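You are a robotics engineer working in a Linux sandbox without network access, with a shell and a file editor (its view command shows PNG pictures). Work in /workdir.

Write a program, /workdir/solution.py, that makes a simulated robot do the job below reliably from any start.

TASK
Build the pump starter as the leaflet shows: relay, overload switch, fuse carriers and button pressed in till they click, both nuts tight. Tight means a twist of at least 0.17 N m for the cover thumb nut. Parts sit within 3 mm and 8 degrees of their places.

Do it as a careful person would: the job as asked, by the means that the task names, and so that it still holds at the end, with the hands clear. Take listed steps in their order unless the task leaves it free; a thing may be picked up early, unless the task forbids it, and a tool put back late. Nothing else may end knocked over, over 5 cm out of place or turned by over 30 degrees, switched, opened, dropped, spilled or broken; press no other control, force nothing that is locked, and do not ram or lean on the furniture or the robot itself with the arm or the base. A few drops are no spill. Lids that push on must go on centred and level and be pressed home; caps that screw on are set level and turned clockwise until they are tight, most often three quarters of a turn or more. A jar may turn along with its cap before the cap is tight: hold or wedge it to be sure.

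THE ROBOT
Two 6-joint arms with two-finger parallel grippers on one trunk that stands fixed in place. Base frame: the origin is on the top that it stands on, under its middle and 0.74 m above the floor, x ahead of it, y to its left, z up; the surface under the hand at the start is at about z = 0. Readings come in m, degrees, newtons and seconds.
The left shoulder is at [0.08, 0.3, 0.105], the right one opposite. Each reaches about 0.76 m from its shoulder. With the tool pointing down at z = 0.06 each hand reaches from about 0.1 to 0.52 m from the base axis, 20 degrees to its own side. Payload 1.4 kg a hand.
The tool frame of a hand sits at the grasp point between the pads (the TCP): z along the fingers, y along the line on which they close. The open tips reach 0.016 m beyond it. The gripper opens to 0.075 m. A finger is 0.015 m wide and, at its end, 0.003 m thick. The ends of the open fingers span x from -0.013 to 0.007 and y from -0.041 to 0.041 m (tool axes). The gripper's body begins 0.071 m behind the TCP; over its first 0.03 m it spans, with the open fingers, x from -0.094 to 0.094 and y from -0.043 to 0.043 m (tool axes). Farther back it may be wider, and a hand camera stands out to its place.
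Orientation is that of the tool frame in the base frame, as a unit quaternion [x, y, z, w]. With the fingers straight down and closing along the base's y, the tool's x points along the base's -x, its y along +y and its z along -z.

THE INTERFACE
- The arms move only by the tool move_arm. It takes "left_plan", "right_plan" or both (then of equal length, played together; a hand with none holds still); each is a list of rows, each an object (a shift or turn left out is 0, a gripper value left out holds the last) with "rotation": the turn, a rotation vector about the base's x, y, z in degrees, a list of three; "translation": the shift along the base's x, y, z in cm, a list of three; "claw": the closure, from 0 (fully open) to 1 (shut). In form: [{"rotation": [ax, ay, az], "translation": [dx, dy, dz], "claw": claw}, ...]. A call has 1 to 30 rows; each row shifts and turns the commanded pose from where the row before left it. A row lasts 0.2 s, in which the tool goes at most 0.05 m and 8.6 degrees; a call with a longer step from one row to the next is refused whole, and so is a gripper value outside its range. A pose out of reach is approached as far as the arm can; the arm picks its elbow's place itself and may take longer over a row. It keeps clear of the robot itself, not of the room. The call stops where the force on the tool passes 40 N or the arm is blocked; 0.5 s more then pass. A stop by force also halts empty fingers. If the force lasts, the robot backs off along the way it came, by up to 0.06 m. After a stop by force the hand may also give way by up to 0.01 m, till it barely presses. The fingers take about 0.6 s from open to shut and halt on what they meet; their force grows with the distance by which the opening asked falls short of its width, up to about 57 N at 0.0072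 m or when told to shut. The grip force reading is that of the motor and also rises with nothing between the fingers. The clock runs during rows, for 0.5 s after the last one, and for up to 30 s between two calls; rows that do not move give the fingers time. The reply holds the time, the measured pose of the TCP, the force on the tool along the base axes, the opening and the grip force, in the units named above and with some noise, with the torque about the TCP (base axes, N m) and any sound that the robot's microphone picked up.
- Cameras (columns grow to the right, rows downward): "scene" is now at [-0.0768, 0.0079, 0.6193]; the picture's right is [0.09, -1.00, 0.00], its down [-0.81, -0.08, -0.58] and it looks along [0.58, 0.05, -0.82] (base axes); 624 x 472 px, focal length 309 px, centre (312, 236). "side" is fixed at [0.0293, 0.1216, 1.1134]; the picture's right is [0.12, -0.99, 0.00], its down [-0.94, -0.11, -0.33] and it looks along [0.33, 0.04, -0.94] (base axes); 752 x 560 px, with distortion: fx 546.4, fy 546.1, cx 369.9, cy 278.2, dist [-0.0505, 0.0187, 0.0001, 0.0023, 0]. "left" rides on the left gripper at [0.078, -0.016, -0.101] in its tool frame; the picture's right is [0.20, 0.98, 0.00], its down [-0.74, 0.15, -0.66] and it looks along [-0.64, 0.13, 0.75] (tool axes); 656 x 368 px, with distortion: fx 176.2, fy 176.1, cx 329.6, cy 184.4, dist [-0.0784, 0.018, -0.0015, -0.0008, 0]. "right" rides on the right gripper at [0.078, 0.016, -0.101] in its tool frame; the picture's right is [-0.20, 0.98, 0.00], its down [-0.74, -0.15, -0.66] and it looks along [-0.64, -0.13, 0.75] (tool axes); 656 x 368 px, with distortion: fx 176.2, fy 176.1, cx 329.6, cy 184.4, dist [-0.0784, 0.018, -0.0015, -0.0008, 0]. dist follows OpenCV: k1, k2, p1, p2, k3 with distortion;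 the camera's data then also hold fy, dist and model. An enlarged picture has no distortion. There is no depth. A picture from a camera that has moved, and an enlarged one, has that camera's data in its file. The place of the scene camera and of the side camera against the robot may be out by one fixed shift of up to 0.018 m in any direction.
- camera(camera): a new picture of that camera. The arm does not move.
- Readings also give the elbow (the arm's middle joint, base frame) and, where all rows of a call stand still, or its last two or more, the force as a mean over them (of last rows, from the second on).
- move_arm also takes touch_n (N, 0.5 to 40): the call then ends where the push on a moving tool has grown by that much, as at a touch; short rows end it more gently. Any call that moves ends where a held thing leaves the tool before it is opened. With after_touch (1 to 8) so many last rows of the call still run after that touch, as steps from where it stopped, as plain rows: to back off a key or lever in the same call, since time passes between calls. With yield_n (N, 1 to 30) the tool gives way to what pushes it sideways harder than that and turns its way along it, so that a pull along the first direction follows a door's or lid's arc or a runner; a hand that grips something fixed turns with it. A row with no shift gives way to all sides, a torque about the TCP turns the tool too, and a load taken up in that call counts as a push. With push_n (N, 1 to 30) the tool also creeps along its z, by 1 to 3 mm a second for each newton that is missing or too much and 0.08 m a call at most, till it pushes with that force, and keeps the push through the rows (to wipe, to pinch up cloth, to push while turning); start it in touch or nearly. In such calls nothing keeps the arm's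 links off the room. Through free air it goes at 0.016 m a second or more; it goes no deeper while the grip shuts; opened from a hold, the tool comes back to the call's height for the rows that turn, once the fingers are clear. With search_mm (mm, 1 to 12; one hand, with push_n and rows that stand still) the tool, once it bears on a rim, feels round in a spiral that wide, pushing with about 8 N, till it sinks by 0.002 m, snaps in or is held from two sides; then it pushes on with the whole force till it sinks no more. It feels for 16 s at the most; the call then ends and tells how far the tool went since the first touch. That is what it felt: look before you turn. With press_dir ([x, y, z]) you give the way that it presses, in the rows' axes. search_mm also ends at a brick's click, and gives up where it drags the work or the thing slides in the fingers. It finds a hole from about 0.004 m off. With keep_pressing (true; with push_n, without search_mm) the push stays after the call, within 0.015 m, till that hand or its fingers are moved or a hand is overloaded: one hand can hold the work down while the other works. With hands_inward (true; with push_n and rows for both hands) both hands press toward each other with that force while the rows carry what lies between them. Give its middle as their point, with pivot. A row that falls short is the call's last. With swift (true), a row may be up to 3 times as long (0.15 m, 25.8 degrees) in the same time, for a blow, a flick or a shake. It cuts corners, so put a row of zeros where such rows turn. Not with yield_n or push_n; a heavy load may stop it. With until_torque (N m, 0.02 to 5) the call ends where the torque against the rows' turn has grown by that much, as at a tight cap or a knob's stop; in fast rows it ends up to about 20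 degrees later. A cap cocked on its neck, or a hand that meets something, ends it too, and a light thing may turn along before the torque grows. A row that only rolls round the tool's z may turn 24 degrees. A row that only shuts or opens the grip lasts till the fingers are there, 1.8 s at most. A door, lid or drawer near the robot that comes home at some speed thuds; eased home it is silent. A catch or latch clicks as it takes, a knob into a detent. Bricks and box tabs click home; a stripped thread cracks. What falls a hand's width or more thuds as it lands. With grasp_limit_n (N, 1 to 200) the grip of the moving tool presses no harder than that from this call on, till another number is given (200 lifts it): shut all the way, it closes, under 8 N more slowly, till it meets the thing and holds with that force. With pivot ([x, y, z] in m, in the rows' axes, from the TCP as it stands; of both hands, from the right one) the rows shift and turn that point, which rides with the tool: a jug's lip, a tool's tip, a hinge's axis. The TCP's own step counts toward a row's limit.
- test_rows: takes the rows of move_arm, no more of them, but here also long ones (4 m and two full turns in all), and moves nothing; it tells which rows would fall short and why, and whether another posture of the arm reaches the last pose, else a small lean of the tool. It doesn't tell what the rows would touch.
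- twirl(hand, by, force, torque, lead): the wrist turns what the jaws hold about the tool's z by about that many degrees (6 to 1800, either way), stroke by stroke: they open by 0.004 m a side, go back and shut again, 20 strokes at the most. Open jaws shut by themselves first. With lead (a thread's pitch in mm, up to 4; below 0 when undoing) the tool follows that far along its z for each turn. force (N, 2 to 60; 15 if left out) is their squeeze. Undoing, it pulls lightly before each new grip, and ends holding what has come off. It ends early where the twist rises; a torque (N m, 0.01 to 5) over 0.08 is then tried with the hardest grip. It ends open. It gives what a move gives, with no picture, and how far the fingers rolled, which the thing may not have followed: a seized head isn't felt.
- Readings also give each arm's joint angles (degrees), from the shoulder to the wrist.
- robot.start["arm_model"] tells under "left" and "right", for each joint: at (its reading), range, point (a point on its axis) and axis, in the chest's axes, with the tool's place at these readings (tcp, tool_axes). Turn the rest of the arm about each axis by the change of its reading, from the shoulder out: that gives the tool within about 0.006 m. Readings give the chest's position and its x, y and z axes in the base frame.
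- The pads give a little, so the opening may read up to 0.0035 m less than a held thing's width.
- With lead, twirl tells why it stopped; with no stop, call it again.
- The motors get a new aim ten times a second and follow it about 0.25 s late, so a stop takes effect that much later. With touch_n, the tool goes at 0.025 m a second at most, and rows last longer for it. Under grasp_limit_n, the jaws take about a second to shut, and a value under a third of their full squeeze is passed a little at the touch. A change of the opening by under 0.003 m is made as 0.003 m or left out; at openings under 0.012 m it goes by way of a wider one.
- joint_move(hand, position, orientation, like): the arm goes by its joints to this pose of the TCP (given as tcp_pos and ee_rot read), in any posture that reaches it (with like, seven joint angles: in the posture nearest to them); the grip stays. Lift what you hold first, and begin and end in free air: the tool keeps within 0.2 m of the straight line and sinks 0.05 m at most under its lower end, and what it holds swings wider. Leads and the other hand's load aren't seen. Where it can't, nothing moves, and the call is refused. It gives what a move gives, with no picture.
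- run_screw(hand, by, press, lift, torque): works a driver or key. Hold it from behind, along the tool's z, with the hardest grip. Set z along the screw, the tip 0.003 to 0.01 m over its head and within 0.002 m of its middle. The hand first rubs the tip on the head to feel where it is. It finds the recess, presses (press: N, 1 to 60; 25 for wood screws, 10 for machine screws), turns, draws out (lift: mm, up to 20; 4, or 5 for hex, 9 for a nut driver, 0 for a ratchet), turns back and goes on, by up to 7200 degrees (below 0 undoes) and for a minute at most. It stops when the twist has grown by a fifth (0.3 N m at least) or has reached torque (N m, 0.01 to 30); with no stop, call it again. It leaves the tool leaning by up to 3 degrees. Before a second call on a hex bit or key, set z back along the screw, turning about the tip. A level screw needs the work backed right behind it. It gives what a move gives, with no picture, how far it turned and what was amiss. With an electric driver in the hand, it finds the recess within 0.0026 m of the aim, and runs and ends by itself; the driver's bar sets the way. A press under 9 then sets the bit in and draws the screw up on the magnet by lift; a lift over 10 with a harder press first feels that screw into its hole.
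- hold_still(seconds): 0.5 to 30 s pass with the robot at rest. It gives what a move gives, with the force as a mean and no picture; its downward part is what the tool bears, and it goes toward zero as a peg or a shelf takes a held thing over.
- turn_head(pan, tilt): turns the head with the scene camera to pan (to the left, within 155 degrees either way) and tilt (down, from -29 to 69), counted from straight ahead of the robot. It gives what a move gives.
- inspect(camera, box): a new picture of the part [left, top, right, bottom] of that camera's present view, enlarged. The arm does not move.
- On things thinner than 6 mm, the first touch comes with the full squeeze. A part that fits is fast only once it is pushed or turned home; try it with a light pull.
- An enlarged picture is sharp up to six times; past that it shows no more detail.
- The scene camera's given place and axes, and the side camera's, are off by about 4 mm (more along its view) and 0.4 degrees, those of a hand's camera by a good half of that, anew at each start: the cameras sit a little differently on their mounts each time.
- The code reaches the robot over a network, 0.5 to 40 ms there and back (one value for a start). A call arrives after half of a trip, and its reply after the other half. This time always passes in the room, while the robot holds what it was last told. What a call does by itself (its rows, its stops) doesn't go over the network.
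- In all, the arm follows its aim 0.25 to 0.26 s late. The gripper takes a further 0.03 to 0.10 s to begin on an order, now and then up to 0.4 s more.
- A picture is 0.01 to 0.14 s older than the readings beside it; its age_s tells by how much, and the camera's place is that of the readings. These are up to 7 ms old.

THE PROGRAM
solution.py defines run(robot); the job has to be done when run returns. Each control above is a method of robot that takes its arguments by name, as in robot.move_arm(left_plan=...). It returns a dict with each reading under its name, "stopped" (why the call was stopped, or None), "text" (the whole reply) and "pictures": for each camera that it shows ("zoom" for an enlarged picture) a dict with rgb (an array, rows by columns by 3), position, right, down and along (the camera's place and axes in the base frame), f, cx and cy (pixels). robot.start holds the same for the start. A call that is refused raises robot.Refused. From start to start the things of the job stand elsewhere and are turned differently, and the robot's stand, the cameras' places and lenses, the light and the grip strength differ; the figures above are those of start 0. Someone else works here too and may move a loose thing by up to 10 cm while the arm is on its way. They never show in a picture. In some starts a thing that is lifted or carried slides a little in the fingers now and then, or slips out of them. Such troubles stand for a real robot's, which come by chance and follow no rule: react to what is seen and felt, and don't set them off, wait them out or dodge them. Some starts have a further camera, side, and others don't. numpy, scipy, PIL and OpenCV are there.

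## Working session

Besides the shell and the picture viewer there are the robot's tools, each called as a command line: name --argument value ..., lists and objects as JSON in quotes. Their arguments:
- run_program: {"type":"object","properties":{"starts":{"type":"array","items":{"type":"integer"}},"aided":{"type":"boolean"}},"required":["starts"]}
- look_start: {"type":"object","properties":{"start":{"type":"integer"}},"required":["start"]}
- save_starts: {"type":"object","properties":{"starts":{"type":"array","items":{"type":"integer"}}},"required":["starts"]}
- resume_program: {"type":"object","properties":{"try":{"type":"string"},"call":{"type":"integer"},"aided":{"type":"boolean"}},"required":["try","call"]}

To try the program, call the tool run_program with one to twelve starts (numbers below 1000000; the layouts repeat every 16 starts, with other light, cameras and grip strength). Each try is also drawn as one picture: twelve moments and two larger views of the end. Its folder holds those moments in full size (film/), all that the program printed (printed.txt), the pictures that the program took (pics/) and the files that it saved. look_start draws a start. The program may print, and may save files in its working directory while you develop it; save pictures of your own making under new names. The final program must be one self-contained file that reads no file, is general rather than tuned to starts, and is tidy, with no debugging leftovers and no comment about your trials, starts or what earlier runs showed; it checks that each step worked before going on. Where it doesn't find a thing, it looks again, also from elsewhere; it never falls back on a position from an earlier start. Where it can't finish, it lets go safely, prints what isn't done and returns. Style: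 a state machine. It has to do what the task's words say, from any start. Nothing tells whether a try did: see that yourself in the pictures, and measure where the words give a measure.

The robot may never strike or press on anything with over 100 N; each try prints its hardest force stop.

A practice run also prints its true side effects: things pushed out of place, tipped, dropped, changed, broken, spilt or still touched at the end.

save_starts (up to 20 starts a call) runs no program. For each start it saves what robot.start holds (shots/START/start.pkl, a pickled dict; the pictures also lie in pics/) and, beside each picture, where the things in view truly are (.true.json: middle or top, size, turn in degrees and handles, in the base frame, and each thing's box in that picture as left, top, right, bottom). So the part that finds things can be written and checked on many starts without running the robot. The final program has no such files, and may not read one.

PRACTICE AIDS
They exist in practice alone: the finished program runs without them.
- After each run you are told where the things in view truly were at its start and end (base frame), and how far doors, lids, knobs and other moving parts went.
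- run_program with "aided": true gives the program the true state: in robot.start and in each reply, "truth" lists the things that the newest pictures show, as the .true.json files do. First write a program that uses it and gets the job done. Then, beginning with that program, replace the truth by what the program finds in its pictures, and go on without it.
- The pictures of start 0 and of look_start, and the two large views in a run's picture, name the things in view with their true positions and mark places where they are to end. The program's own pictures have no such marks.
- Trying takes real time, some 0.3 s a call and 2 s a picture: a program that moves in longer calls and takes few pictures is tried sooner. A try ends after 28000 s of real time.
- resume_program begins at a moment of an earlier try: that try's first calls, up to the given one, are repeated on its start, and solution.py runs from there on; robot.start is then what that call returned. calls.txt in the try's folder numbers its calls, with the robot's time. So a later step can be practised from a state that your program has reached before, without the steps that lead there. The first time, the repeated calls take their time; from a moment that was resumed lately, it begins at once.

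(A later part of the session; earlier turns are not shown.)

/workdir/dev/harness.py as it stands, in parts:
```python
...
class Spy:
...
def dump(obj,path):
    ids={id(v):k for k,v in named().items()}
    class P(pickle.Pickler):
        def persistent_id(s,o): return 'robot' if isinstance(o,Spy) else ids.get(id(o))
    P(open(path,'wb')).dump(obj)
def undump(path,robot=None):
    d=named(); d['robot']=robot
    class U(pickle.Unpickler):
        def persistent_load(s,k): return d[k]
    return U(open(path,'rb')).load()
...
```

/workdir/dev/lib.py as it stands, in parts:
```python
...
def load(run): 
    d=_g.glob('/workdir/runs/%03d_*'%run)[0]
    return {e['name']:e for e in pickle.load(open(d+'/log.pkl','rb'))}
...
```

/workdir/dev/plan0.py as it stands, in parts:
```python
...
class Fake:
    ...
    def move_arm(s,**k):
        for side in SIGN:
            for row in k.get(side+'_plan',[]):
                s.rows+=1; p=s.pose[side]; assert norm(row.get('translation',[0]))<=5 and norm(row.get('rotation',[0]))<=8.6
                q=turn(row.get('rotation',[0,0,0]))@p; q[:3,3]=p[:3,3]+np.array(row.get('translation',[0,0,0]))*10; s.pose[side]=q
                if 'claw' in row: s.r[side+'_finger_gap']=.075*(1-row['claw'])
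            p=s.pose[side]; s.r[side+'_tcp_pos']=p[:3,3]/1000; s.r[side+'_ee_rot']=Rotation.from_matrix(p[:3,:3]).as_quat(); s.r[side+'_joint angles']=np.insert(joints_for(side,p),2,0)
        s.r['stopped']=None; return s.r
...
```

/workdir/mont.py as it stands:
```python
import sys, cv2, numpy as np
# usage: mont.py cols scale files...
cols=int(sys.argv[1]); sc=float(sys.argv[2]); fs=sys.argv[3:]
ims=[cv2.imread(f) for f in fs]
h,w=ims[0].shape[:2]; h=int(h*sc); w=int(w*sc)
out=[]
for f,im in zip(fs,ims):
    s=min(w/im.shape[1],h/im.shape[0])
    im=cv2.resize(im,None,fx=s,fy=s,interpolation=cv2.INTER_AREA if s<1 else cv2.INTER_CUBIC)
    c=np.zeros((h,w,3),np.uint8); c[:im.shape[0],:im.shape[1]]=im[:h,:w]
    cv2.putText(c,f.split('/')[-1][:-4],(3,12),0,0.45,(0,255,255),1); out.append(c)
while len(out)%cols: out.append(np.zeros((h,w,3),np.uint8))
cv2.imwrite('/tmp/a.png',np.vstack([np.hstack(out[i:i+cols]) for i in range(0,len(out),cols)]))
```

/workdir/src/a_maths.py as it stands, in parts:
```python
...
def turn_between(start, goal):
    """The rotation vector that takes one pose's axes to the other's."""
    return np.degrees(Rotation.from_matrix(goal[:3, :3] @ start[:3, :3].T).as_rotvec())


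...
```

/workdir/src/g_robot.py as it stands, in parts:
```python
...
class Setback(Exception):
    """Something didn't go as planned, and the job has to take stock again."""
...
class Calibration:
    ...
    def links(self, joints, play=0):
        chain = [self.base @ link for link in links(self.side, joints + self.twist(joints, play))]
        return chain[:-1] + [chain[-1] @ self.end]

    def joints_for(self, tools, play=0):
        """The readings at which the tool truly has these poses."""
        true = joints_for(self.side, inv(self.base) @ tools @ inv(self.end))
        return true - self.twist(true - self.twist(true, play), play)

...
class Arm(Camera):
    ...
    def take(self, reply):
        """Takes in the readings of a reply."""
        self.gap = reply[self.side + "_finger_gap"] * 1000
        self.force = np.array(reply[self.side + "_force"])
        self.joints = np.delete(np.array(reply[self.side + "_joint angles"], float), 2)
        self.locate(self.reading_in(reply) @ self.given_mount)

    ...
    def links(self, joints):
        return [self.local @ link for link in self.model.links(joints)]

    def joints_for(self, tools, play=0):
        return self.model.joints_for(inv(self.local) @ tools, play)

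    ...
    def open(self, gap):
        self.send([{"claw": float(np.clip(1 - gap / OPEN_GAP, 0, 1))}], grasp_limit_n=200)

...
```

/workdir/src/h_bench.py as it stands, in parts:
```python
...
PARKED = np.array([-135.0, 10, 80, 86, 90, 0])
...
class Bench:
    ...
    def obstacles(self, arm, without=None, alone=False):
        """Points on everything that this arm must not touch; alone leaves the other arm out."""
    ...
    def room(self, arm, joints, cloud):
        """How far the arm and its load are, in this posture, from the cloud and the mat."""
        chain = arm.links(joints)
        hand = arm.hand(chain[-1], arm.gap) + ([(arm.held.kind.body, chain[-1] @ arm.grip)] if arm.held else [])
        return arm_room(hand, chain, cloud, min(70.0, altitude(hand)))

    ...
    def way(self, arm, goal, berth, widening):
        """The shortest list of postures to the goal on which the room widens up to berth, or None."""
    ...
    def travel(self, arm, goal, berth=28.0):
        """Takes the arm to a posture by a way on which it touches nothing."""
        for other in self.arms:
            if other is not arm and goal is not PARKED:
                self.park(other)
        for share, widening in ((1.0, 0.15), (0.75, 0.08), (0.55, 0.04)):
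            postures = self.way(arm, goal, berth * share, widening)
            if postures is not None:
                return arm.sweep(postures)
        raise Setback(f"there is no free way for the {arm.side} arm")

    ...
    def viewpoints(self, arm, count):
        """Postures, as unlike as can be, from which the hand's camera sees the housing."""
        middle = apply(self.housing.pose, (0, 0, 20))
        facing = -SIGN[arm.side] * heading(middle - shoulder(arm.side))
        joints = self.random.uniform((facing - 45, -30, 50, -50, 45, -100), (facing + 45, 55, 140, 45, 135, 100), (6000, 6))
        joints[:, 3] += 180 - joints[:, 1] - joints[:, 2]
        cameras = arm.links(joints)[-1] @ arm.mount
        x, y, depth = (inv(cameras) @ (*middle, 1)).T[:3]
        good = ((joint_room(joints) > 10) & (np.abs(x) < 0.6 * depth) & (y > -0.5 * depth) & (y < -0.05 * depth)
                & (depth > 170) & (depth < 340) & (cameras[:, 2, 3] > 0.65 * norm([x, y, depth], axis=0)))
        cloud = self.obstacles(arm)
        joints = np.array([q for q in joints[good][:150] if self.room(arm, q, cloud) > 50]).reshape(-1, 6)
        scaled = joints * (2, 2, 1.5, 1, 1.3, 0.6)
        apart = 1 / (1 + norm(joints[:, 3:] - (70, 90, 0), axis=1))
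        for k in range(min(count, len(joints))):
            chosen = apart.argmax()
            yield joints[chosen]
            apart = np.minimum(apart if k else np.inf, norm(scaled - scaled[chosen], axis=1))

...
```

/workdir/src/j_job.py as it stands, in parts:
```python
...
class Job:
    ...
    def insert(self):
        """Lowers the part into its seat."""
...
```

run_program --starts '[0]'

```text
start 0: the program ran to its end; ended at 58 s after 39 calls; force stops 0; side effects: none; picture: runs/012_start0/film.png
truly, at the start (base frame, m): run capacitor middle [0.505, 0.277, 0.031], turned 12.0 degrees; terminal block middle [0.397, 0.207, 0.011], turned 154.0 degrees; cable grommet middle [0.504, 0.134, 0.011], turned -146.0 degrees; cable grommet middle [0.459, 0.109, 0.011], turned 121.0 degrees; starter cover middle [0.24, -0.116, 0.032], turned -131.0 degrees; start relay middle [0.385, 0.335, 0.011], turned 153.0 degrees; overload switch middle [0.341, 0.422, 0.009], turned -15.0 degrees; fuse carrier middle [0.473, 0.224, 0.007], turned -145.0 degrees; fuse carrier middle [0.286, 0.261, 0.007], turned 115.0 degrees; cover thumb nut middle [0.394, 0.038, 0.009], turned -100.0 degrees; cover thumb nut middle [0.367, -0.025, 0.009], turned 103.0 degrees; stop button middle [0.194, 0.087, 0.008], turned 29.0 degrees; leaflet middle [0.522, -0.148, 0.133], turned -133.0 degrees
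truly, at the end (base frame, m): run capacitor middle [0.505, 0.277, 0.031], turned 12.0 degrees; terminal block middle [0.397, 0.207, 0.011], turned 154.0 degrees; cable grommet middle [0.504, 0.134, 0.011], turned -146.0 degrees; cable grommet middle [0.459, 0.109, 0.011], turned 121.0 degrees; starter cover middle [0.24, -0.116, 0.032], turned -131.0 degrees; start relay middle [0.385, 0.335, 0.011], turned 153.0 degrees; overload switch middle [0.341, 0.422, 0.009], turned -15.0 degrees; fuse carrier middle [0.473, 0.224, 0.007], turned -145.0 degrees; fuse carrier middle [0.286, 0.261, 0.007], turned 115.0 degrees; cover thumb nut middle [0.394, 0.038, 0.009], turned -100.0 degrees; cover thumb nut middle [0.367, -0.025, 0.009], turned 103.0 degrees; stop button middle [0.194, 0.087, 0.008], turned 29.0 degrees; leaflet middle [0.522, -0.148, 0.133], turned -133.0 degrees
```

```bash
cd /workdir/runs/012_start0; cut -c1-230 printed.txt | tail -12; cd ../../dev;  cat > t.py <<'E'
from harness import *
job,name=undump(sorted(glob.glob('/workdir/runs/012*/st/0039*'))[-1]); b=job.bench; a=b.arms[1]; cloud=b.obstacles(a)
q=list(b.viewpoints(a,5)); print(np.array(q),[b.room(a,x,cloud) for x in q], a.joints)
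for x in q: print([b.way(a,x,45*s,w) is not None for s,w in ((1,.15),(.75,.08),(.55,.04))])
E
python t.py
```

```text
      fit 0031_3_hous 0.75 [ 0.24 -0.39 -2.3  -0.71  0.03  0.07] 2632
   #32 move_ l n=30 [-33.6 -71.2  -8.2]   -> t47 [293.7 105.8 170.8] F [0.3, -2.5, 2.2] T [0.01, 0.06, 0.03] g75.1/0  
   #33 move_ l n=3 [ -6.9 -14.7  15.3]   -> t48 [287.5  91.6 187.3] F [0.0, 0.0, 0.6] T [-0.03, 0.03, -0.02] g75.1/0  
      fit 0034_4_hous 0.77 [ 0.71  1.07  2.8  -0.1  -0.17  0.28] 2517
   #35 move_ l n=10 [ 95.5 118.4 -34.2]   -> t51 [382.7 211.  150.7] F [-3.2, 0.1, -2.4] T [0.01, -0.05, 0.08] g75.1/0  
      fit 0036_5_hous 0.76 [-0.16  0.12  0.4  -0.08  0.2   0.21] 2082
   #37 move_ l n=22 [-138.2 -255.1   41.3]   -> t57 [243.8 -43.8 193.4] F [0.1, 2.1, -1.0] T [0.0, 0.03, -0.08] g75.1/0  
      fit 0038_6_hous 0.81 [-0.4   1.03  0.14  0.34 -0.    0.3 ] 1846
Setback: the right hand's camera doesn't find the housing
[39] 99s RECOVER terminal block 
END 99s calls 39
                                                                                                                                                                                                                                      
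[] [] [-134.99    9.69   80.23   86.03   90.      0.05]
```

```bash
cd /workdir && python - <<'E'
p='/workdir/src/h_bench.py'; s=open(p).read()
s=s.replace("""        cloud = self.obstacles(arm)
        joints = np.array([q for q""","""        cloud = self.obstacles(arm, alone=True)
        joints = np.array([q for q""")
open(p,'w').write(s)
E
cd dev; cat >> t.py <<'E'
b.arms[0].joints=PARKED; b.arms[0].tool=b.arms[0].links(PARKED)[-1]
for x in q: print([b.way(a,x,45*s,w) is not None for s,w in ((1,.15),(.75,.08),(.55,.04))])
E
python t.py
```

```text
[[ 42.94  -1.23  88.36  63.91  87.1   -7.54]
 [ 84.41  12.89  83.35  45.81 134.81  97.89]
 [ 74.21  18.42  85.29  48.16 127.16 -70.62]
 [ 55.86 -23.33 126.23  47.76  75.59  88.37]
 [ 65.02 -13.99 119.19  34.29  99.14 -77.77]] [np.float64(-9.37141782452396), np.float64(-46.997471998451005), np.float64(-37.03430130261902), np.float64(-20.289778310468463), np.float64(-35.308506990931505)] [-134.99    9.69   80.23   86.03   90.      0.05]
[False, True, True]
[False, False, True]
[False, False, False]
[False, True, True]
[False, True, True]
[True, True, True]
[False, False, True]
[True, True, True]
[True, True, True]
[True, True, True]
```

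```bash
cd /workdir && python - <<'E'
p='/workdir/src/h_bench.py'; s=open(p).read()
s=s.replace("""        for share, widening in (""","""        if self.room(arm, goal, self.obstacles(arm)) < 0:
            raise Setback(f"something is where the {arm.side} arm is to go")
        for share, widening in (""")
open(p,'w').write(s)
E
```

```text
(no output)
```

run_program --starts '[0]'

```text
start 0: the program ran to its end; ended at 168 s after 103 calls; force stops 0; side effects: sb terminals is still touched; picture: runs/013_start0/film.png
truly, at the start (base frame, m): run capacitor middle [0.505, 0.277, 0.031], turned 12.0 degrees; terminal block middle [0.397, 0.207, 0.011], turned 154.0 degrees; cable grommet middle [0.504, 0.134, 0.011], turned -146.0 degrees; cable grommet middle [0.459, 0.109, 0.011], turned 121.0 degrees; starter cover middle [0.24, -0.116, 0.032], turned -131.0 degrees; start relay middle [0.385, 0.335, 0.011], turned 153.0 degrees; overload switch middle [0.341, 0.422, 0.009], turned -15.0 degrees; fuse carrier middle [0.473, 0.224, 0.007], turned -145.0 degrees; fuse carrier middle [0.286, 0.261, 0.007], turned 115.0 degrees; cover thumb nut middle [0.394, 0.038, 0.009], turned -100.0 degrees; cover thumb nut middle [0.367, -0.025, 0.009], turned 103.0 degrees; stop button middle [0.194, 0.087, 0.008], turned 29.0 degrees; leaflet middle [0.522, -0.148, 0.133], turned -133.0 degrees
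truly, at the end (base frame, m): run capacitor middle [0.505, 0.277, 0.031], turned 12.0 degrees; terminal block middle [0.335, 0.115, 0.031], turned 45.0 degrees; cable grommet middle [0.504, 0.134, 0.011], turned -146.0 degrees; cable grommet middle [0.459, 0.109, 0.011], turned 121.0 degrees; starter cover middle [0.24, -0.116, 0.032], turned -131.0 degrees; start relay middle [0.385, 0.335, 0.011], turned 153.0 degrees; overload switch middle [0.341, 0.422, 0.009], turned -15.0 degrees; fuse carrier middle [0.473, 0.224, 0.007], turned -145.0 degrees; fuse carrier middle [0.286, 0.261, 0.007], turned 115.0 degrees; cover thumb nut middle [0.394, 0.038, 0.009], turned -100.0 degrees; cover thumb nut middle [0.367, -0.025, 0.009], turned 103.0 degrees; stop button middle [0.194, 0.087, 0.008], turned 29.0 degrees; leaflet middle [0.522, -0.148, 0.133], turned -133.0 degrees
```

```bash
cd /workdir/runs/013_start0; sed -n '/CHOOSE/,$p' printed.txt | cut -c1-260; ls fits | grep jpg | tail -22 | tr '\n' ' '
```

```text
[55] 150s CHOOSE terminal block 
[55] 150s APPROACH terminal block left cost 8 final True tilt 0
   #56 move_ l n=1 [0 0 0] [0.5733333333333333] {'grasp_limit_n': 200} -> t109 [-140.   498.4  181.8] F [-0.62, 0.24, 0.57] T [0.0, 0.04, -0.02] g32.4/0  
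   #57 move_ r n=30 [-169.6 -612.7  212.3]   -> t118 [  55.4 -518.   454.8] F [-1.2, -0.5, -6.8] T [-0.12, -0.07, 0.05] g75.1/0  
   #58 move_ r n=17 [-194.3   18.1 -270.1]   -> t122 [-140.8 -499.6  187.6] F [-1.1, -0.6, 0.3] T [0.02, 0.02, 0.05] g75.1/0  
   #59 move_ l n=26 [ 538.8 -286.8  -99.8]   -> t127 [399.2 210.8  83.5] F [3.9, -1.2, 1.9] T [0.0, 0.03, -0.01] g32.4/0  
      fit 0061_3_termi 0.75 [1.26 0.3  3.01 0.59 0.09 0.39] 
      fit 0061_4_fuse 0.70 [ 1.47  1.49 -0.23  0.77  0.    0.  ] 
[61] 173s GRIP terminal block 
   #62 move_ l n=2 [ -3.6  -0.4 -30.4]   -> t129 [398.3 211.2  55. ] F [0.8, -0.8, 3.4] T [-0.01, 0.08, 0.03] g32.4/0  
   #63 move_ l n=4 [ -2.9  -0.1 -26. ]   -> t130 [393.5 211.1  29.1] F [0.2, -0.1, 1.1] T [0.0, 0.04, -0.04] g32.4/0  
   #64 move_ l n=1 [2.  0.9 0.2]   -> t131 [393.7 211.8  27.5] F [-3.7, 0.9, 0.1] T [-0.06, -0.02, 0.0] g32.4/0  
   #65 move_ l n=1 [1.7 0.3 1.4]   -> t131 [395.9 212.7  28.7] F [1.3, -0.5, -0.5] T [0.01, 0.01, 0.04] g32.4/0  
   #66 move_ l n=1 [0 0 0] [1.0] {'grasp_limit_n': 45.0} -> t133 [395.6 213.   28.6] F [0.68, -0.45, 0.16] T [-0.01, 0.0, -0.04] g15.1/38  
   #67 move_ l n=4 [ 0.1 -0.3 32.3]   -> t134 [395.8 212.8  56. ] F [-3.0, 0.8, -2.2] T [-0.01, -0.1, 0.02] g15.1/38  
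      fit 0068_5_termi 0.68 [-0.79  0.11 -1.71  0.31  0.57  0.76] 
[68] 181s CHOOSE terminal block 
[68] 182s PRESENT terminal block left cost 9 final True tilt 1
   #69 move_ l n=20 [-52.9 -87.5  45.3]   -> t141 [342.5 125.1 104.1] F [-0.6, 1.7, -1.5] T [-0.04, 0.04, 0.01] g15.1/38  
      fit 0070_6_hous 0.79 [-0.53  0.55 -0.06  0.09  0.12  0.05] 1901
      fit 0071_7_termi 0.62 [-0.74  0.32 -1.04  1.8   0.25 -1.26] 
   #72 move_ l n=2 [ -0.9   0.2 -26.9]   -> t142 [342.8 123.5  77. ] F [-1.4, 2.8, -0.4] T [0.01, 0.1, -0.08] g15.1/37  
   #73 move_ l n=1 [1.1 2.8 0.1]   -> t143 [343.3 125.8  77.2] F [2.8, -3.0, 0.1] T [-0.03, 0.04, 0.0] g15.1/38  
   #74 move_ l n=4 [  0.4   1.  -23.4]   -> t144 [343.2 125.9  57.1] F [-1.7, 1.7, 0.2] T [0.08, 0.09, -0.06] g15.1/38  
      fit 0075_8_hous 0.76 [ 0.31  0.45 -0.06  0.21 -0.18  0.15] 1241
      fit 0075_9_termi 0.65 [ 0.68  0.3   0.98  0.71 -0.28  0.25] 
[75] 203s INSERT terminal block 
   #76 move_ l n=1 [-1.7 -1.2 -6.2]   -> t146 [342.5 127.5  48.5] F [6.0, -5.4, 1.1] T [0.13, 0.02, 0.06] g15.1/38  
   #77 move_ l n=1 [ 0.6 -2.1  1.9]   -> t146 [341.9 126.5  48.6] F [-2.3, 0.6, -1.8] T [0.0, -0.04, 0.01] g15.1/38  
   #78 move_ l n=1 [ 1.1 -1.1  1.8]   -> t147 [343.3 123.5  51.2] F [5.6, -5.0, 0.5] T [0.05, 0.09, 0.1] g15.1/38  
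   #79 move_ l n=1 [-0.1  1.6 -0.3]   -> t148 [344.  125.   51.4] F [1.7, -2.1, 0.2] T [0.02, 0.0, -0.01] g15.1/38  
   #80 move_ l n=1 [-1.  -0.1 -0.5]   -> t148 [342.4 125.3  51.4] F [-2.3, 2.1, -1.6] T [-0.03, 0.0, -0.04] g15.1/38  
   #81 move_ l n=7 [  0.1  -0.5 -12.1]   -> t150 [343.5 124.4  46.5] F [1.8, -1.8, 5.1] T [-0.2, 0.17, -0.06] g15.1/38  
height 7.29884459916822
   #82 move_ l n=1 [0.6 0.  5.7]   -> t151 [343.6 124.4  47.1] F [1.5, -0.1, 1.5] T [-0.05, 0.09, 0.06] g15.1/38  
      fit 0083_0_hous 0.75 [ 0.07 -0.15  0.21 -0.02  0.01 -0.1 ] 1170
      fit 0083_1_termi 0.59 [ 0.87  0.39  1.06  0.34 -0.67  0.29] 
   #84 move_ l n=1 [-2.3  0.2  2.6]   -> t152 [341.8 125.   47. ] F [-1.9, 0.9, -2.3] T [-0.04, -0.1, -0.01] g15.1/38  
   #85 move_ l n=1 [ 1.  -0.3  2.3]   -> t153 [341.6 126.   48. ] F [-1.7, 1.1, 0.2] T [-0.04, 0.01, 0.02] g15.1/37  
   #86 move_ l n=1 [ 0.7 -1.5  1.6]   -> t154 [341.8 124.7  49.5] F [0.0, 0.9, -1.9] T [-0.02, -0.02, -0.03] g15.1/37  
   #87 move_ l n=1 [ 0.8 -0.5  0.4]   -> t154 [342.7 124.2  50.4] F [-1.3, 2.7, -1.1] T [-0.03, 0.05, -0.05] g15.1/37  
   #88 move_ l n=7 [ -0.6  -0.  -12.1]   -> t156 [344.6 122.3  48.9] F [2.1, -1.3, 5.9] T [-0.21, 0.21, -0.03] g15.1/38  
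height 10.363481474180183
   #89 move_ l n=1 [0.6 0.2 5.3]   -> t157 [344.7 122.4  49.2] F [-0.1, 0.1, 1.2] T [-0.09, 0.06, 0.0] g15.1/38  
      fit 0090_2_hous 0.75 [-0.15 -0.19 -0.43 -0.05 -0.11  0.08] 1209
      fit 0090_3_termi 0.57 [ 1.46  0.48 -1.1   1.24 -1.03 -0.12] 
   #91 move_ l n=1 [-4.3  1.6  0.9]   -> t158 [342.3 123.8  48.9] F [1.9, -4.4, 1.8] T [0.14, -0.08, 0.06] g15.1/37  
   #92 move_ l n=1 [-0.3  0.4  0.9]   -> t159 [342.3 123.9  48.9] F [-0.2, -1.6, 0.8] T [0.01, -0.11, -0.05] g15.1/38  
   #93 move_ l n=1 [-0.3  0.3  0.9]   -> t160 [342.  124.2  49. ] F [0.7, -1.3, -0.5] T [0.04, -0.1, -0.02] g15.1/38  
   #94 move_ l n=1 [-0.1  0.1  0.8]   -> t160 [341.1 125.5  49.1] F [0.3, -1.0, -0.3] T [0.05, -0.1, -0.01] g15.1/38  
   #95 move_ l n=1 [ 0.4 -1.6  0.8]   -> t161 [340.1 124.3  49.6] F [0.7, -0.6, -0.9] T [0.02, -0.07, -0.01] g15.1/37  
   #96 move_ l n=6 [  1.3  -0.7 -10.9]   -> t163 [340.4 123.4  48.7] F [0.5, 0.3, 7.2] T [-0.18, 0.31, -0.06] g15.1/38  
height 9.810618670978911
   #97 move_ l n=1 [ 0.5 -0.   5.4]   -> t164 [340.9 123.9  49.1] F [-5.7, 3.4, -0.1] T [-0.15, 0.08, 0.05] g15.1/37  
      fit 0098_4_hous 0.75 [-0.16  0.09 -0.06  0.02  0.05 -0.12] 1243
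      fit 0098_5_termi 0.58 [ 0.87  0.59  0.99  2.25 -0.79  0.03] 
   #99 move_ l n=1 [-0.6 -0.1 -0.4]   -> t165 [340.7 124.   48.6] F [3.6, -3.4, 4.1] T [0.03, 0.11, 0.08] g15.1/37  
   #100 move_ l n=1 [ 0.7 -0.2 -0.1]   -> t166 [341.  124.   48.4] F [3.6, -5.5, 4.5] T [0.07, 0.08, 0.08] g15.1/38  
   #101 move_ l n=6 [  0.3  -0.2 -11.3]   -> t167 [341.1 123.9  48. ] F [0.1, -1.9, 9.8] T [-0.08, 0.2, -0.01] g15.1/38  
height 10.540748182132425
   #102 move_ l n=1 [-0.  -0.4  5.4]   -> t168 [341.1 123.9  48.2] F [-2.1, 1.0, 5.4] T [-0.01, 0.1, 0.02] g15.1/38  
      fit 0103_6_hous 0.74 [-0.29 -0.2  -0.18 -0.01 -0.08  0.26] 1208
      fit 0103_7_termi 0.56 [ 1.27  0.97  1.41  3.35 -0.76  0.22] 
Setback: the terminal block doesn't go into its seat
[103] 244s RECOVER terminal block 
END 244s calls 103
                                                                                                                                                                                                                                                                    
0038_6_hous.jpg 0044_7_hous.jpg 0046_8_hous.jpg 0049_9_hous.jpg 0051_0_hous.jpg 0053_1_hous.jpg 0055_2_hous.jpg 0061_3_termi.jpg 0061_4_fuse.jpg 0068_5_termi.jpg 0070_6_hous.jpg 0071_7_termi.jpg 0075_8_hous.jpg 0075_9_termi.jpg 0083_0_hous.jpg 0083_1_termi.jpg 0090_2_hous.jpg 0090_3_termi.jpg 0098_4_hous.jpg 0098_5_termi.jpg 0103_6_hous.jpg 0103_7_termi.jpg 
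```

```bash
cd /workdir; cat dev/fric0.py; ls runs runs/013_start0; head -c 1500 runs/013_start0/calls.txt | tail -5; python mont.py 2 1 runs/013_start0/fits/0061_3_termi.jpg runs/013_start0/fits/0068_5_termi.jpg runs/013_start0/fits/0075_9_termi.jpg runs/013_start0/fits/0103_7_termi.jpg
```

```text
from lib import *
L=pickle.load(open('/workdir/runs/009_start14/log.pkl','rb'))[6:]
W,H=330,200; im=np.full((H*4,W*3,3),255,np.uint8)
for a,s in enumerate(SIGN):
    C=np.array([joints_for(s,e['cmd'][s]) for e in L]); R=np.array([joints_for(s,e['read'][s]) for e in L]); still=np.array([e['still']>0 for e in L])
    err=C-R; dR=np.diff(R,axis=0,prepend=R[:1]); dC=np.diff(C,axis=0,prepend=C[:1])
    print(s,'creep in still calls',np.abs(dR[still]).mean(0),'mean err',err.mean(0),err.std(0))
    for j in range(6):
        o=np.array([(j%3)*W+W//2,(2*a+j//3)*H+H//2]); cv2.line(im,(o[0]-150,o[1]),(o[0]+150,o[1]),(200,200,200)); cv2.line(im,(o[0],o[1]-90),(o[0],o[1]+90),(200,200,200))
        for k in range(1,len(L)):
            x=np.arcsinh(dR[k,j]*5)*40; y=(err[k,j]-err[:,j].mean())*130
            cv2.circle(im,(int(o[0]+x),int(o[1]-y)),2,(0,0,255) if still[k] else (255,0,0),-1)
cv2.imwrite('/tmp/a.png',im)
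runs:
002_start14
003_start14
004_start14
005_start14
006_start14
006_start30
007_start14
008_start0
008_start1
008_start2
008_start3
008_start4
008_start5
008_start6
008_start7
009_start14
010_start0
011_start0
012_start0
013_start0

runs/013_start0:
calls.txt
film
film.png
fits
pics
printed.txt
solution.py
st
77 146.3 s move_arm
78 147.1 s move_arm
79 147.8 s move_arm
80 148.5 s move_arm
81 150.5 s mo
```

View /tmp/a.png

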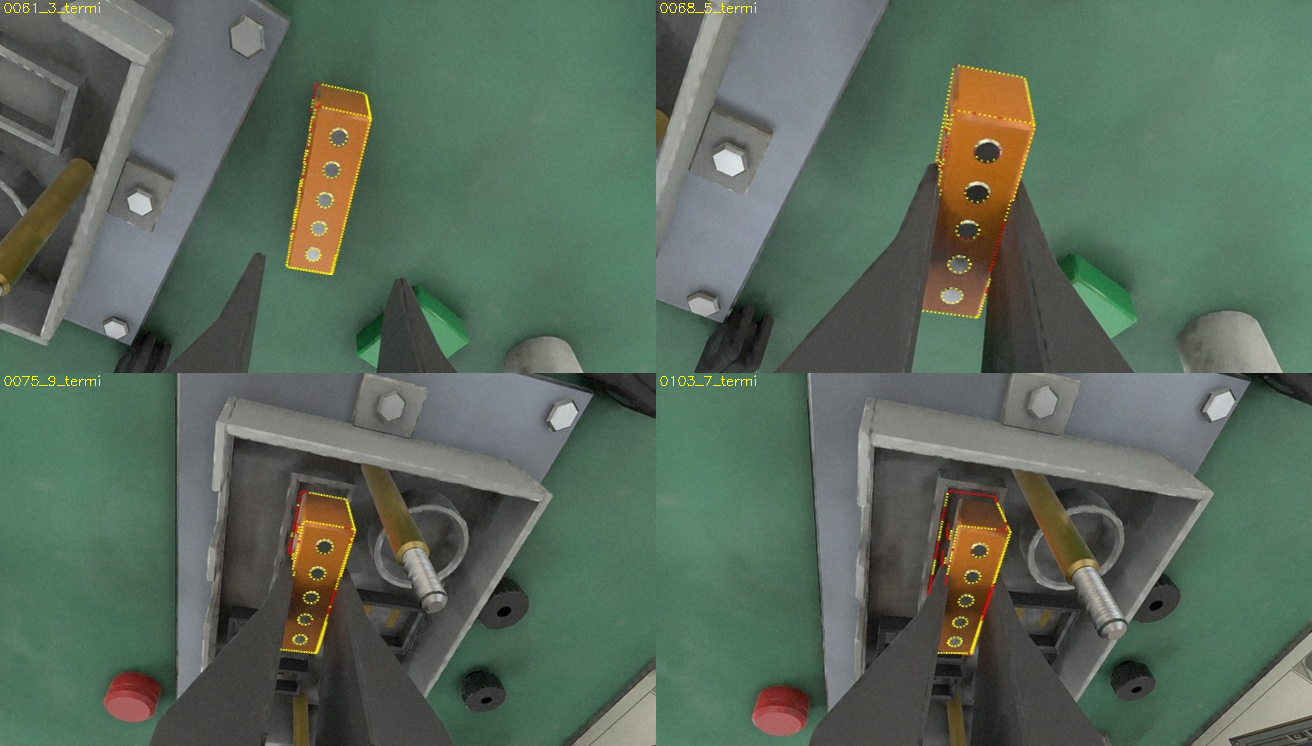

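```bash
cd /workdir; cat > solution.py <<'E'
import sys; sys.path.insert(0,'/workdir/dev')
from harness import *
def run(robot):
    spy=Spy(robot); job,name=undump(sorted(glob.glob('/workdir/runs/013*/st/0068_*.pkl'))[0],spy); a=job.arm; LOG=[]
    cmd=[np.zeros(3)]
    def mv(tag,d,n=1,still=0,**k):
        r=robot.move_arm(left_plan=[{'translation':(np.array(d)/n/10).tolist()}]*n+[{}]*still,**k); a.take(r); cmd[0]=cmd[0]+d
        LOG.append((tag,cmd[0].copy(),a.reading.copy(),a.joints.copy(),r['left_force'],r['time'],r['stopped'],r['text']))
    mv('init',[0,0,40],4)
    for i in range(8): mv('Aup',[0,0,8]); mv('Adn',[0,0,-8])
    for i in range(8): mv('Bup',[0,0,8],8,3); mv('Bdn',[0,0,-8],8,3)
    for i in range(10): mv('tiny',[0,0,-.01])
    for i in range(10): mv('small',[0,0,-.3])
    for i in range(6): mv('Tup',[0,0,8]); mv('Tdn',[0,0,-8],2,touch_n=20)
    for i in range(6): mv('Yup',[0,0,8]); mv('Ydn',[0,0,-8],2,yield_n=10)
    for i in range(6):
        mv('Pup',[0,0,14]); mv('Pdn',[0,0,-4]); mv('Push',[0,0,0],2,push_n=3,press_dir=[0,0,-1])
    pickle.dump(LOG,open('log.pkl','wb')); print(' '*2500)
E
```

```text
(no output)
```

resume_program --try "013_start0" --call 68

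```text
start 0: the program ran to its end; ended at 241 s after 95 calls; force stops 0; side effects: sb terminals is still touched; picture: runs/014_start0/film.png
truly, at the start (base frame, m): run capacitor middle [0.505, 0.277, 0.031], turned 12.0 degrees; terminal block middle [0.397, 0.207, 0.011], turned 154.0 degrees; cable grommet middle [0.504, 0.134, 0.011], turned -146.0 degrees; cable grommet middle [0.459, 0.109, 0.011], turned 121.0 degrees; starter cover middle [0.24, -0.116, 0.032], turned -131.0 degrees; start relay middle [0.385, 0.335, 0.011], turned 153.0 degrees; overload switch middle [0.341, 0.422, 0.009], turned -15.0 degrees; fuse carrier middle [0.473, 0.224, 0.007], turned -145.0 degrees; fuse carrier middle [0.286, 0.261, 0.007], turned 115.0 degrees; cover thumb nut middle [0.394, 0.038, 0.009], turned -100.0 degrees; cover thumb nut middle [0.367, -0.025, 0.009], turned 103.0 degrees; stop button middle [0.194, 0.087, 0.008], turned 29.0 degrees; leaflet middle [0.522, -0.148, 0.133], turned -133.0 degrees
truly, at the end (base frame, m): run capacitor middle [0.505, 0.277, 0.031], turned 12.0 degrees; terminal block middle [0.397, 0.208, 0.112], turned 155.0 degrees; cable grommet middle [0.504, 0.134, 0.011], turned -146.0 degrees; cable grommet middle [0.459, 0.109, 0.011], turned 121.0 degrees; starter cover middle [0.24, -0.116, 0.032], turned -131.0 degrees; start relay middle [0.385, 0.335, 0.011], turned 153.0 degrees; overload switch middle [0.341, 0.422, 0.009], turned -15.0 degrees; fuse carrier middle [0.473, 0.224, 0.007], turned -145.0 degrees; fuse carrier middle [0.286, 0.261, 0.007], turned 115.0 degrees; cover thumb nut middle [0.394, 0.038, 0.009], turned -100.0 degrees; cover thumb nut middle [0.367, -0.025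, 0.009], turned 103.0 degrees; stop button middle [0.194, 0.087, 0.008], turned 29.0 degrees; leaflet middle [0.522, -0.148, 0.133], turned -133.0 degrees
```

```bash
cd /workdir/dev; cat > t.py <<'E'
from lib import *
L=pickle.load(open('/workdir/runs/014_start0/log.pkl','rb'))
p0=L[0][2][:3,3]-L[0][1]; t=L[0][5]
for tag,c,R,q,F,tt,st,txt in L:
    print(tag.ljust(5),(R[:3,3]-p0-c).round(1),turn_between(L[0][2],R).round(1),F,'%.1f'%(tt-t),st or ''); t=tt
print(L[-1][7])
E
python t.py
```

```text
init  [0. 0. 0.] [0. 0. 0.] [0.4, 0.2, -1.7] 0.0 
Aup   [ 0.2 -0.2  1.6] [-0.  -0.1 -0. ] [-4.5, 1.5, -2.9] 0.8 
Adn   [ 0.4 -0.6  3.3] [ 0.1 -0.2 -0. ] [-1.8, 1.1, -1.2] 0.7 
Aup   [-0.6 -0.8  1.1] [-0.   0.  -0.1] [-8.8, 3.5, -5.7] 0.8 
Adn   [ 1.  -0.6  3.8] [-0.1 -0.4 -0. ] [1.7, -0.9, 0.7] 0.7 
Aup   [-0.1 -0.3  1.9] [-0.1 -0.2 -0. ] [-1.7, 0.2, -2.5] 0.7 
Adn   [ 0.2 -0.5  3.2] [-0.1 -0.3 -0. ] [4.6, -1.9, 1.3] 0.8 
Aup   [-0.3  0.   1.6] [-0.  -0.1 -0. ] [-5.5, 1.8, -4.5] 0.7 
Adn   [ 1.  -0.9  4.6] [-0.1 -0.6 -0.1] [3.7, -1.7, 1.7] 0.8 
Aup   [ 0.4 -0.3  2.8] [-0.1 -0.3 -0. ] [-1.4, 0.7, -2.0] 0.7 
Adn   [1.6 0.2 4.6] [-0.1 -0.6  0.1] [-5.5, 0.4, -1.7] 0.7 
Aup   [-0.1  0.   2.1] [-0.1 -0.2 -0. ] [-3.2, 1.3, -2.5] 0.8 
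Adn   [ 1.1 -0.3  4. ] [-0.1 -0.6 -0. ] [2.8, -1.2, 1.4] 0.7 
Aup   [0.3 0.3 2.4] [-0.1 -0.3 -0. ] [-4.2, 1.1, -3.1] 0.8 
Adn   [0.8 0.1 4.7] [-0.1 -0.6 -0. ] [2.1, -1.5, 0.4] 0.7 
Aup   [ 0.2 -0.3  2.3] [-0.1 -0.3 -0. ] [-2.1, 0.3, -1.1] 0.7 
Adn   [ 1.6 -0.4  4.9] [-0.2 -0.7 -0. ] [2.6, -1.2, 1.6] 0.8 
Bup   [ 0.3 -0.2  1.3] [ 0.  -0.4 -0. ] [-1.0, -0.4, -2.6] 2.7 
Bdn   [ 1.3 -0.6  5.6] [-0.2 -0.7 -0. ] [1.2, -1.7, 0.2] 2.8 
Bup   [ 0.2 -0.2  2. ] [-0.1 -0.3 -0. ] [-1.1, 1.2, -1.4] 2.7 
Bdn   [ 0.8 -0.3  4.7] [-0.1 -0.4 -0. ] [0.6, -1.0, 0.0] 2.7 
Bup   [-0.  -0.1  2. ] [-0.1 -0.3 -0. ] [-0.8, 0.0, -1.4] 2.8 
Bdn   [ 1.  -0.5  6. ] [-0.1 -0.6 -0. ] [1.1, -0.9, 0.9] 2.7 
Bup   [ 0.8 -0.4  2.9] [-0.1 -0.6 -0. ] [-1.8, 0.9, -1.0] 2.8 
Bdn   [ 0.8 -0.5  5.2] [-0.1 -0.6 -0. ] [1.6, -0.7, 1.0] 2.7 
Bup   [ 0.6 -0.3  2.8] [-0.1 -0.6 -0. ] [-1.3, -0.3, -1.2] 2.7 
Bdn   [ 0.9 -0.2  4.8] [-0.1 -0.6 -0. ] [1.2, -0.8, 0.8] 2.8 
Bup   [ 0.8 -0.4  2.3] [-0.1 -0.4 -0. ] [-1.2, 0.3, -1.3] 2.7 
Bdn   [ 1.  -0.5  5.3] [-0.1 -0.6 -0. ] [1.5, -0.2, 0.7] 2.8 
Bup   [ 0.9 -0.7  3.2] [-0.1 -0.6 -0. ] [-0.8, 0.4, -1.0] 2.7 
Bdn   [ 0.8 -0.5  5.1] [-0.1 -0.6 -0. ] [2.0, -0.5, 0.4] 2.8 
Bup   [ 0.8 -0.7  2.9] [-0.1 -0.6 -0. ] [-0.8, 0.9, -1.6] 2.7 
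Bdn   [ 1.4 -0.6  6. ] [-0.2 -0.7 -0. ] [1.7, 0.1, 0.3] 2.8 
tiny  [ 1.7 -0.2  5.5] [-0.2 -0.7 -0. ] [9.5, -2.5, 3.8] 0.8 
tiny  [ 0.7 -0.4  4.6] [-0.1 -0.6 -0. ] [1.8, -0.6, 0.3] 0.7 
tiny  [ 0.7 -0.4  4.6] [-0.1 -0.6 -0. ] [1.6, -0.4, -0.5] 0.8 
tiny  [ 0.7 -0.4  4.6] [-0.1 -0.6 -0. ] [1.2, -0.2, 0.3] 0.7 
tiny  [ 0.7 -0.4  4.6] [-0.1 -0.6 -0. ] [1.8, -0.2, 1.3] 0.7 
tiny  [ 0.7 -0.4  4.7] [-0.1 -0.6 -0. ] [2.1, -0.8, 0.7] 0.8 
tiny  [ 0.7 -0.4  4.7] [-0.1 -0.6 -0. ] [0.9, -0.3, 0.7] 0.7 
tiny  [ 0.7 -0.4  4.7] [-0.1 -0.6 -0. ] [1.3, -0.4, 0.4] 0.8 
tiny  [ 0.7 -0.4  4.7] [-0.1 -0.6 -0. ] [1.9, -0.3, -0.8] 0.7 
tiny  [ 0.6 -0.4  4.7] [-0.1 -0.6 -0. ] [1.9, -0.1, 2.0] 0.7 
small [ 0.6 -0.4  4.9] [-0.1 -0.6 -0. ] [1.2, -0.9, 0.4] 0.8 
small [ 0.6 -0.4  5.2] [-0.1 -0.6 -0. ] [2.1, -0.3, 0.9] 0.7 
small [ 0.8 -0.4  4.5] [-0.1 -0.6 -0. ] [0.9, -0.7, -0.2] 0.8 
small [ 0.8 -0.4  4.8] [-0.1 -0.6 -0. ] [1.4, -0.8, 0.3] 0.7 
small [ 0.8 -0.4  5.1] [-0.1 -0.6 -0. ] [1.7, -0.5, 0.1] 0.7 
small [ 0.7 -0.5  4.3] [-0.1 -0.6 -0. ] [1.8, -0.9, 1.9] 0.8 
small [ 0.6 -0.5  4.7] [-0.1 -0.6 -0. ] [1.9, -1.2, -0.1] 0.7 
small [ 0.6 -0.5  4.9] [-0.1 -0.6 -0. ] [0.7, -0.4, 0.6] 0.7 
small [ 0.2 -0.5  4.2] [-0.1 -0.4 -0. ] [-3.9, 1.1, -1.2] 0.8 
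small [ 0.2 -0.5  4.6] [-0.1 -0.6 -0. ] [0.6, -0.1, 0.5] 0.7 
Tup   [0.6 0.1 2.5] [-0.1 -0.4 -0. ] [-3.4, 1.5, -3.0] 0.8 
Tdn   [ 1.4 -0.8  6.1] [-0.3 -0.8 -0. ] [2.3, -0.8, 0.9] 0.9 
Tup   [ 0.7 -0.8  3.5] [-0.1 -0.4 -0.1] [-5.2, 1.2, -3.6] 0.7 
Tdn   [ 1.  -1.   5.3] [-0.2 -0.7 -0.1] [2.0, 0.8, 1.0] 1.0 
Tup   [0.6 0.2 3.6] [-0.1 -0.6  0.1] [1.0, -0.8, -2.5] 0.7 
Tdn   [ 0.8 -0.4  5.1] [-0.1 -0.6 -0. ] [1.6, 0.1, 0.4] 1.0 
Tup   [-0.1 -0.1  2.3] [-0.1 -0.3 -0. ] [-9.1, 2.8, -4.5] 0.8 
Tdn   [ 1.  -0.6  5.5] [-0.2 -0.7 -0. ] [3.0, -1.3, 1.4] 1.0 
Tup   [-0.1 -0.6  2.9] [-0.1 -0.3 -0. ] [-8.0, 2.3, -3.2] 0.7 
Tdn   [ 1.1 -0.7  6. ] [-0.2 -0.7 -0. ] [2.1, 0.5, -0.1] 0.9 
Tup   [ 0.3 -0.7  3.3] [-0.1 -0.4 -0. ] [-1.5, 1.3, -1.8] 0.8 
Tdn   [ 0.9 -0.7  5.1] [-0.2 -0.7 -0. ] [2.8, -1.0, 1.1] 0.9 
Yup   [ 0.1 -0.1  2.9] [-0.1 -0.4 -0. ] [-4.6, 1.2, -2.9] 0.7 
Ydn   [1.4 0.  5.8] [-0.2 -0.8  0.1] [4.1, -2.2, 2.7] 1.0 
Yup   [-0.4 -0.1  2.2] [-0.1 -0.2 -0. ] [-1.4, 1.2, -1.9] 0.7 
Ydn   [-0.2  0.1  4.2] [-0.1 -0.3 -0. ] [2.2, -0.8, -0.1] 1.0 
Yup   [ 0.2 -0.6  2.6] [-0.1 -0.4 -0. ] [0.9, -1.3, -1.3] 0.7 
Ydn   [0.2 0.1 4.7] [-0.1 -0.4 -0. ] [4.2, -0.7, 2.4] 1.0 
Yup   [ 0.1 -0.3  2.6] [-0.1 -0.4 -0. ] [-2.7, 0.5, -1.3] 0.7 
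Ydn   [1.1 0.4 4.6] [-0.1 -0.6  0.1] [3.8, -1.9, 3.3] 0.9 
Yup   [-0.5 -0.1  2. ] [-0.1 -0.3 -0. ] [-1.5, 0.6, -1.6] 0.8 
Ydn   [ 0.5 -0.6  5.2] [-0.1 -0.6 -0. ] [1.0, -0.9, 0.1] 0.9 
Yup   [-0.7 -0.8  2.1] [-0.1 -0.2 -0.1] [-3.9, 0.6, -2.1] 0.8 
Ydn   [ 0.1 -0.6  4.5] [-0.1 -0.4 -0.1] [1.3, -0.1, 0.1] 0.9 
Pup   [-0.9 -0.5  1.8] [ 0.1 -0.2 -0.1] [-2.3, 0.2, -2.3] 0.8 
Pdn   [ 0.2 -0.7  4.3] [-0.1 -0.6 -0. ] [2.2, -0.4, 0.4] 0.7 
Push  [-0.1 -0.4 -0.6] [-0.1 -0.4 -0. ] [2.4, -0.2, 0.7] 0.9 
Pup   [-0.2 -0.4 -2.8] [-0.1 -0.4 -0.1] [2.3, -0.7, -0.8] 0.8 
Pdn   [ 0.2 -1.3 -0.2] [-0.2 -0.7 -0.1] [9.2, -2.2, 2.8] 0.9 
Push  [-0.  -0.6 -5.4] [-0.1 -0.4 -0.1] [3.5, -1.6, 2.6] 1.0 
Pup   [-0.4 -0.7 -7.1] [-0.1 -0.4 -0.1] [-8.4, 2.4, -5.0] 0.7 
Pdn   [ 0.5 -0.6 -5.2] [-0.2 -0.7 -0. ] [2.7, -1.6, 0.4] 0.8 
Push  [ 0.3 -0.8 -9.7] [-0.1 -0.6 -0.1] [0.5, -0.6, 0.2] 0.9 
Pup   [ -0.1  -0.3 -11. ] [-0.2 -0.7 -0.1] [-3.4, 0.3, -1.3] 0.7 
Pdn   [ 0.4 -0.9 -8.4] [-0.2 -0.8 -0.1] [6.5, -2.7, 3.8] 0.8 
Push  [ -0.6  -1.2 -14.9] [-0.1 -0.4 -0.1] [-6.1, 2.4, -3.2] 0.9 
Pup   [ -0.3   0.  -13.8] [-0.3 -0.8 -0. ] [4.2, -1.8, 1.0] 0.7 
Pdn   [  0.3  -0.4 -12.7] [-0.2 -0.9 -0. ] [2.4, -0.7, 1.0] 0.8 
Push  [ -0.1  -0.7 -18.9] [-0.2 -0.7 -0.1] [3.0, -1.3, 0.9] 0.9 
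Pup   [ -1.   -0.3 -19.5] [-0.2 -0.8 -0.1] [-2.2, 1.0, -2.6] 0.8 
Pdn   [ -0.2  -1.3 -17.2] [-0.2 -0.9 -0.1] [8.6, -2.1, 4.2] 0.7 
Push  [ -0.6  -0.5 -23.2] [-0.2 -0.7 -0.1] [1.7, -0.1, 0.7] 0.9 
time: 240.9
left_tcp_pos: [0.3955, 0.2121, 0.1293]
left_ee_rot: [0.236, 0.971, 0.013, -0.019]
left_force: [1.7, -0.1, 0.7]
left_mean force: [5.56, -1.18, 3.08]
left_wrist_torque: [0.02, 0.04, 0.0]
left_finger_gap: 0.0151
left_finger_force: 37.8
left_joint angles: [16.7, 29.4, 0.0, 67.1, 85.9, 91.4, -10.6]
left_elbow: [0.2029, 0.2571, 0.335]
right_tcp_pos: [-0.1405, -0.4993, 0.1859]
right_ee_rot: [0.924, 0.382, -0.035, 0.017]
right_force: [0.4, -0.1, 0.0]
right_mean force: [0.18, 0.07, -0.24]
right_wrist_torque: [0.01, 0.02, 0.01]
right_finger_gap: 0.0751
right_finger_force: 0.1
right_joint angles: [-135.3, 9.6, 0.0, 79.6, 86.4, 89.7, -0.2]
right_elbow: [0.0149, -0.345, 0.3652]
left joints allow a turn about the tool's z of: [110.0, -130.0]
chest position: [0.0001, 0.0, 0.1049]
chest axes: [[1.0, 0.0, 0.0], [0.0, 1.0, 0.0], [0.0, 0.0, 1.0]]
head pan, tilt: [5.4, 54.7]
```

```bash
cd /workdir/dev; cat > fric1.py <<'E'
from lib import *
L=pickle.load(open('/workdir/runs/009_start14/log.pkl','rb'))[6:]
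for s in SIGN:
    C=np.array([joints_for(s,e['cmd'][s]) for e in L]); R=np.array([joints_for(s,e['read'][s]) for e in L])
    print(s,len(L))
    for j in range(6):
        best=[]
        for f in np.arange(0.02,0.6,0.02):
            q=R[0,j]; y=C[0,j]; res=[]
            for k in range(1,len(L)):
                y=np.clip(y,C[k,j]-f,C[k,j]+f); res.append(R[k,j]-y)
            res=np.array(res)[3:]; d=res-np.convolve(res,np.ones(9)/9,'same'); best.append((d[5:-5].std(),f))
        print('  J%d'%(j+1),'lag %.2f resid %.3f'%min(best)[::-1],'no model %.3f'%best[0][0], 'range',np.abs(np.diff(C[:,j])).mean().round(2))
E
python fric1.py; python fric0.py
```

```text
left 114
  J1 lag 0.18 resid 0.094 no model 0.135 range 0.53
  J2 lag 0.20 resid 0.135 no model 0.198 range 0.53
  J3 lag 0.20 resid 0.222 no model 0.241 range 0.5
  J4 lag 0.16 resid 0.173 no model 0.204 range 0.51
  J5 lag 0.24 resid 0.117 no model 0.188 range 0.5
  J6 lag 0.18 resid 0.120 no model 0.175 range 0.5
right 114
  J1 lag 0.14 resid 0.096 no model 0.132 range 0.52
  J2 lag 0.30 resid 0.127 no model 0.238 range 0.46
  J3 lag 0.16 resid 0.200 no model 0.222 range 0.54
  J4 lag 0.10 resid 0.184 no model 0.197 range 0.51
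  J5 lag 0.16 resid 0.104 no model 0.138 range 0.57
  J6 lag 0.10 resid 0.111 no model 0.123 range 0.58
left creep in still calls [0.05 0.03 0.06 0.05 0.02 0.03] mean err [ 0.01  0.04 -0.06  0.14 -0.03 -0.04] [0.2  0.24 0.34 0.25 0.25 0.24]
right creep in still calls [0.06 0.06 0.08 0.05 0.05 0.04] mean err [-0.01  0.3  -1.14  1.03  0.11 -0.15] [0.16 0.32 0.61 0.62 0.19 0.19]
```

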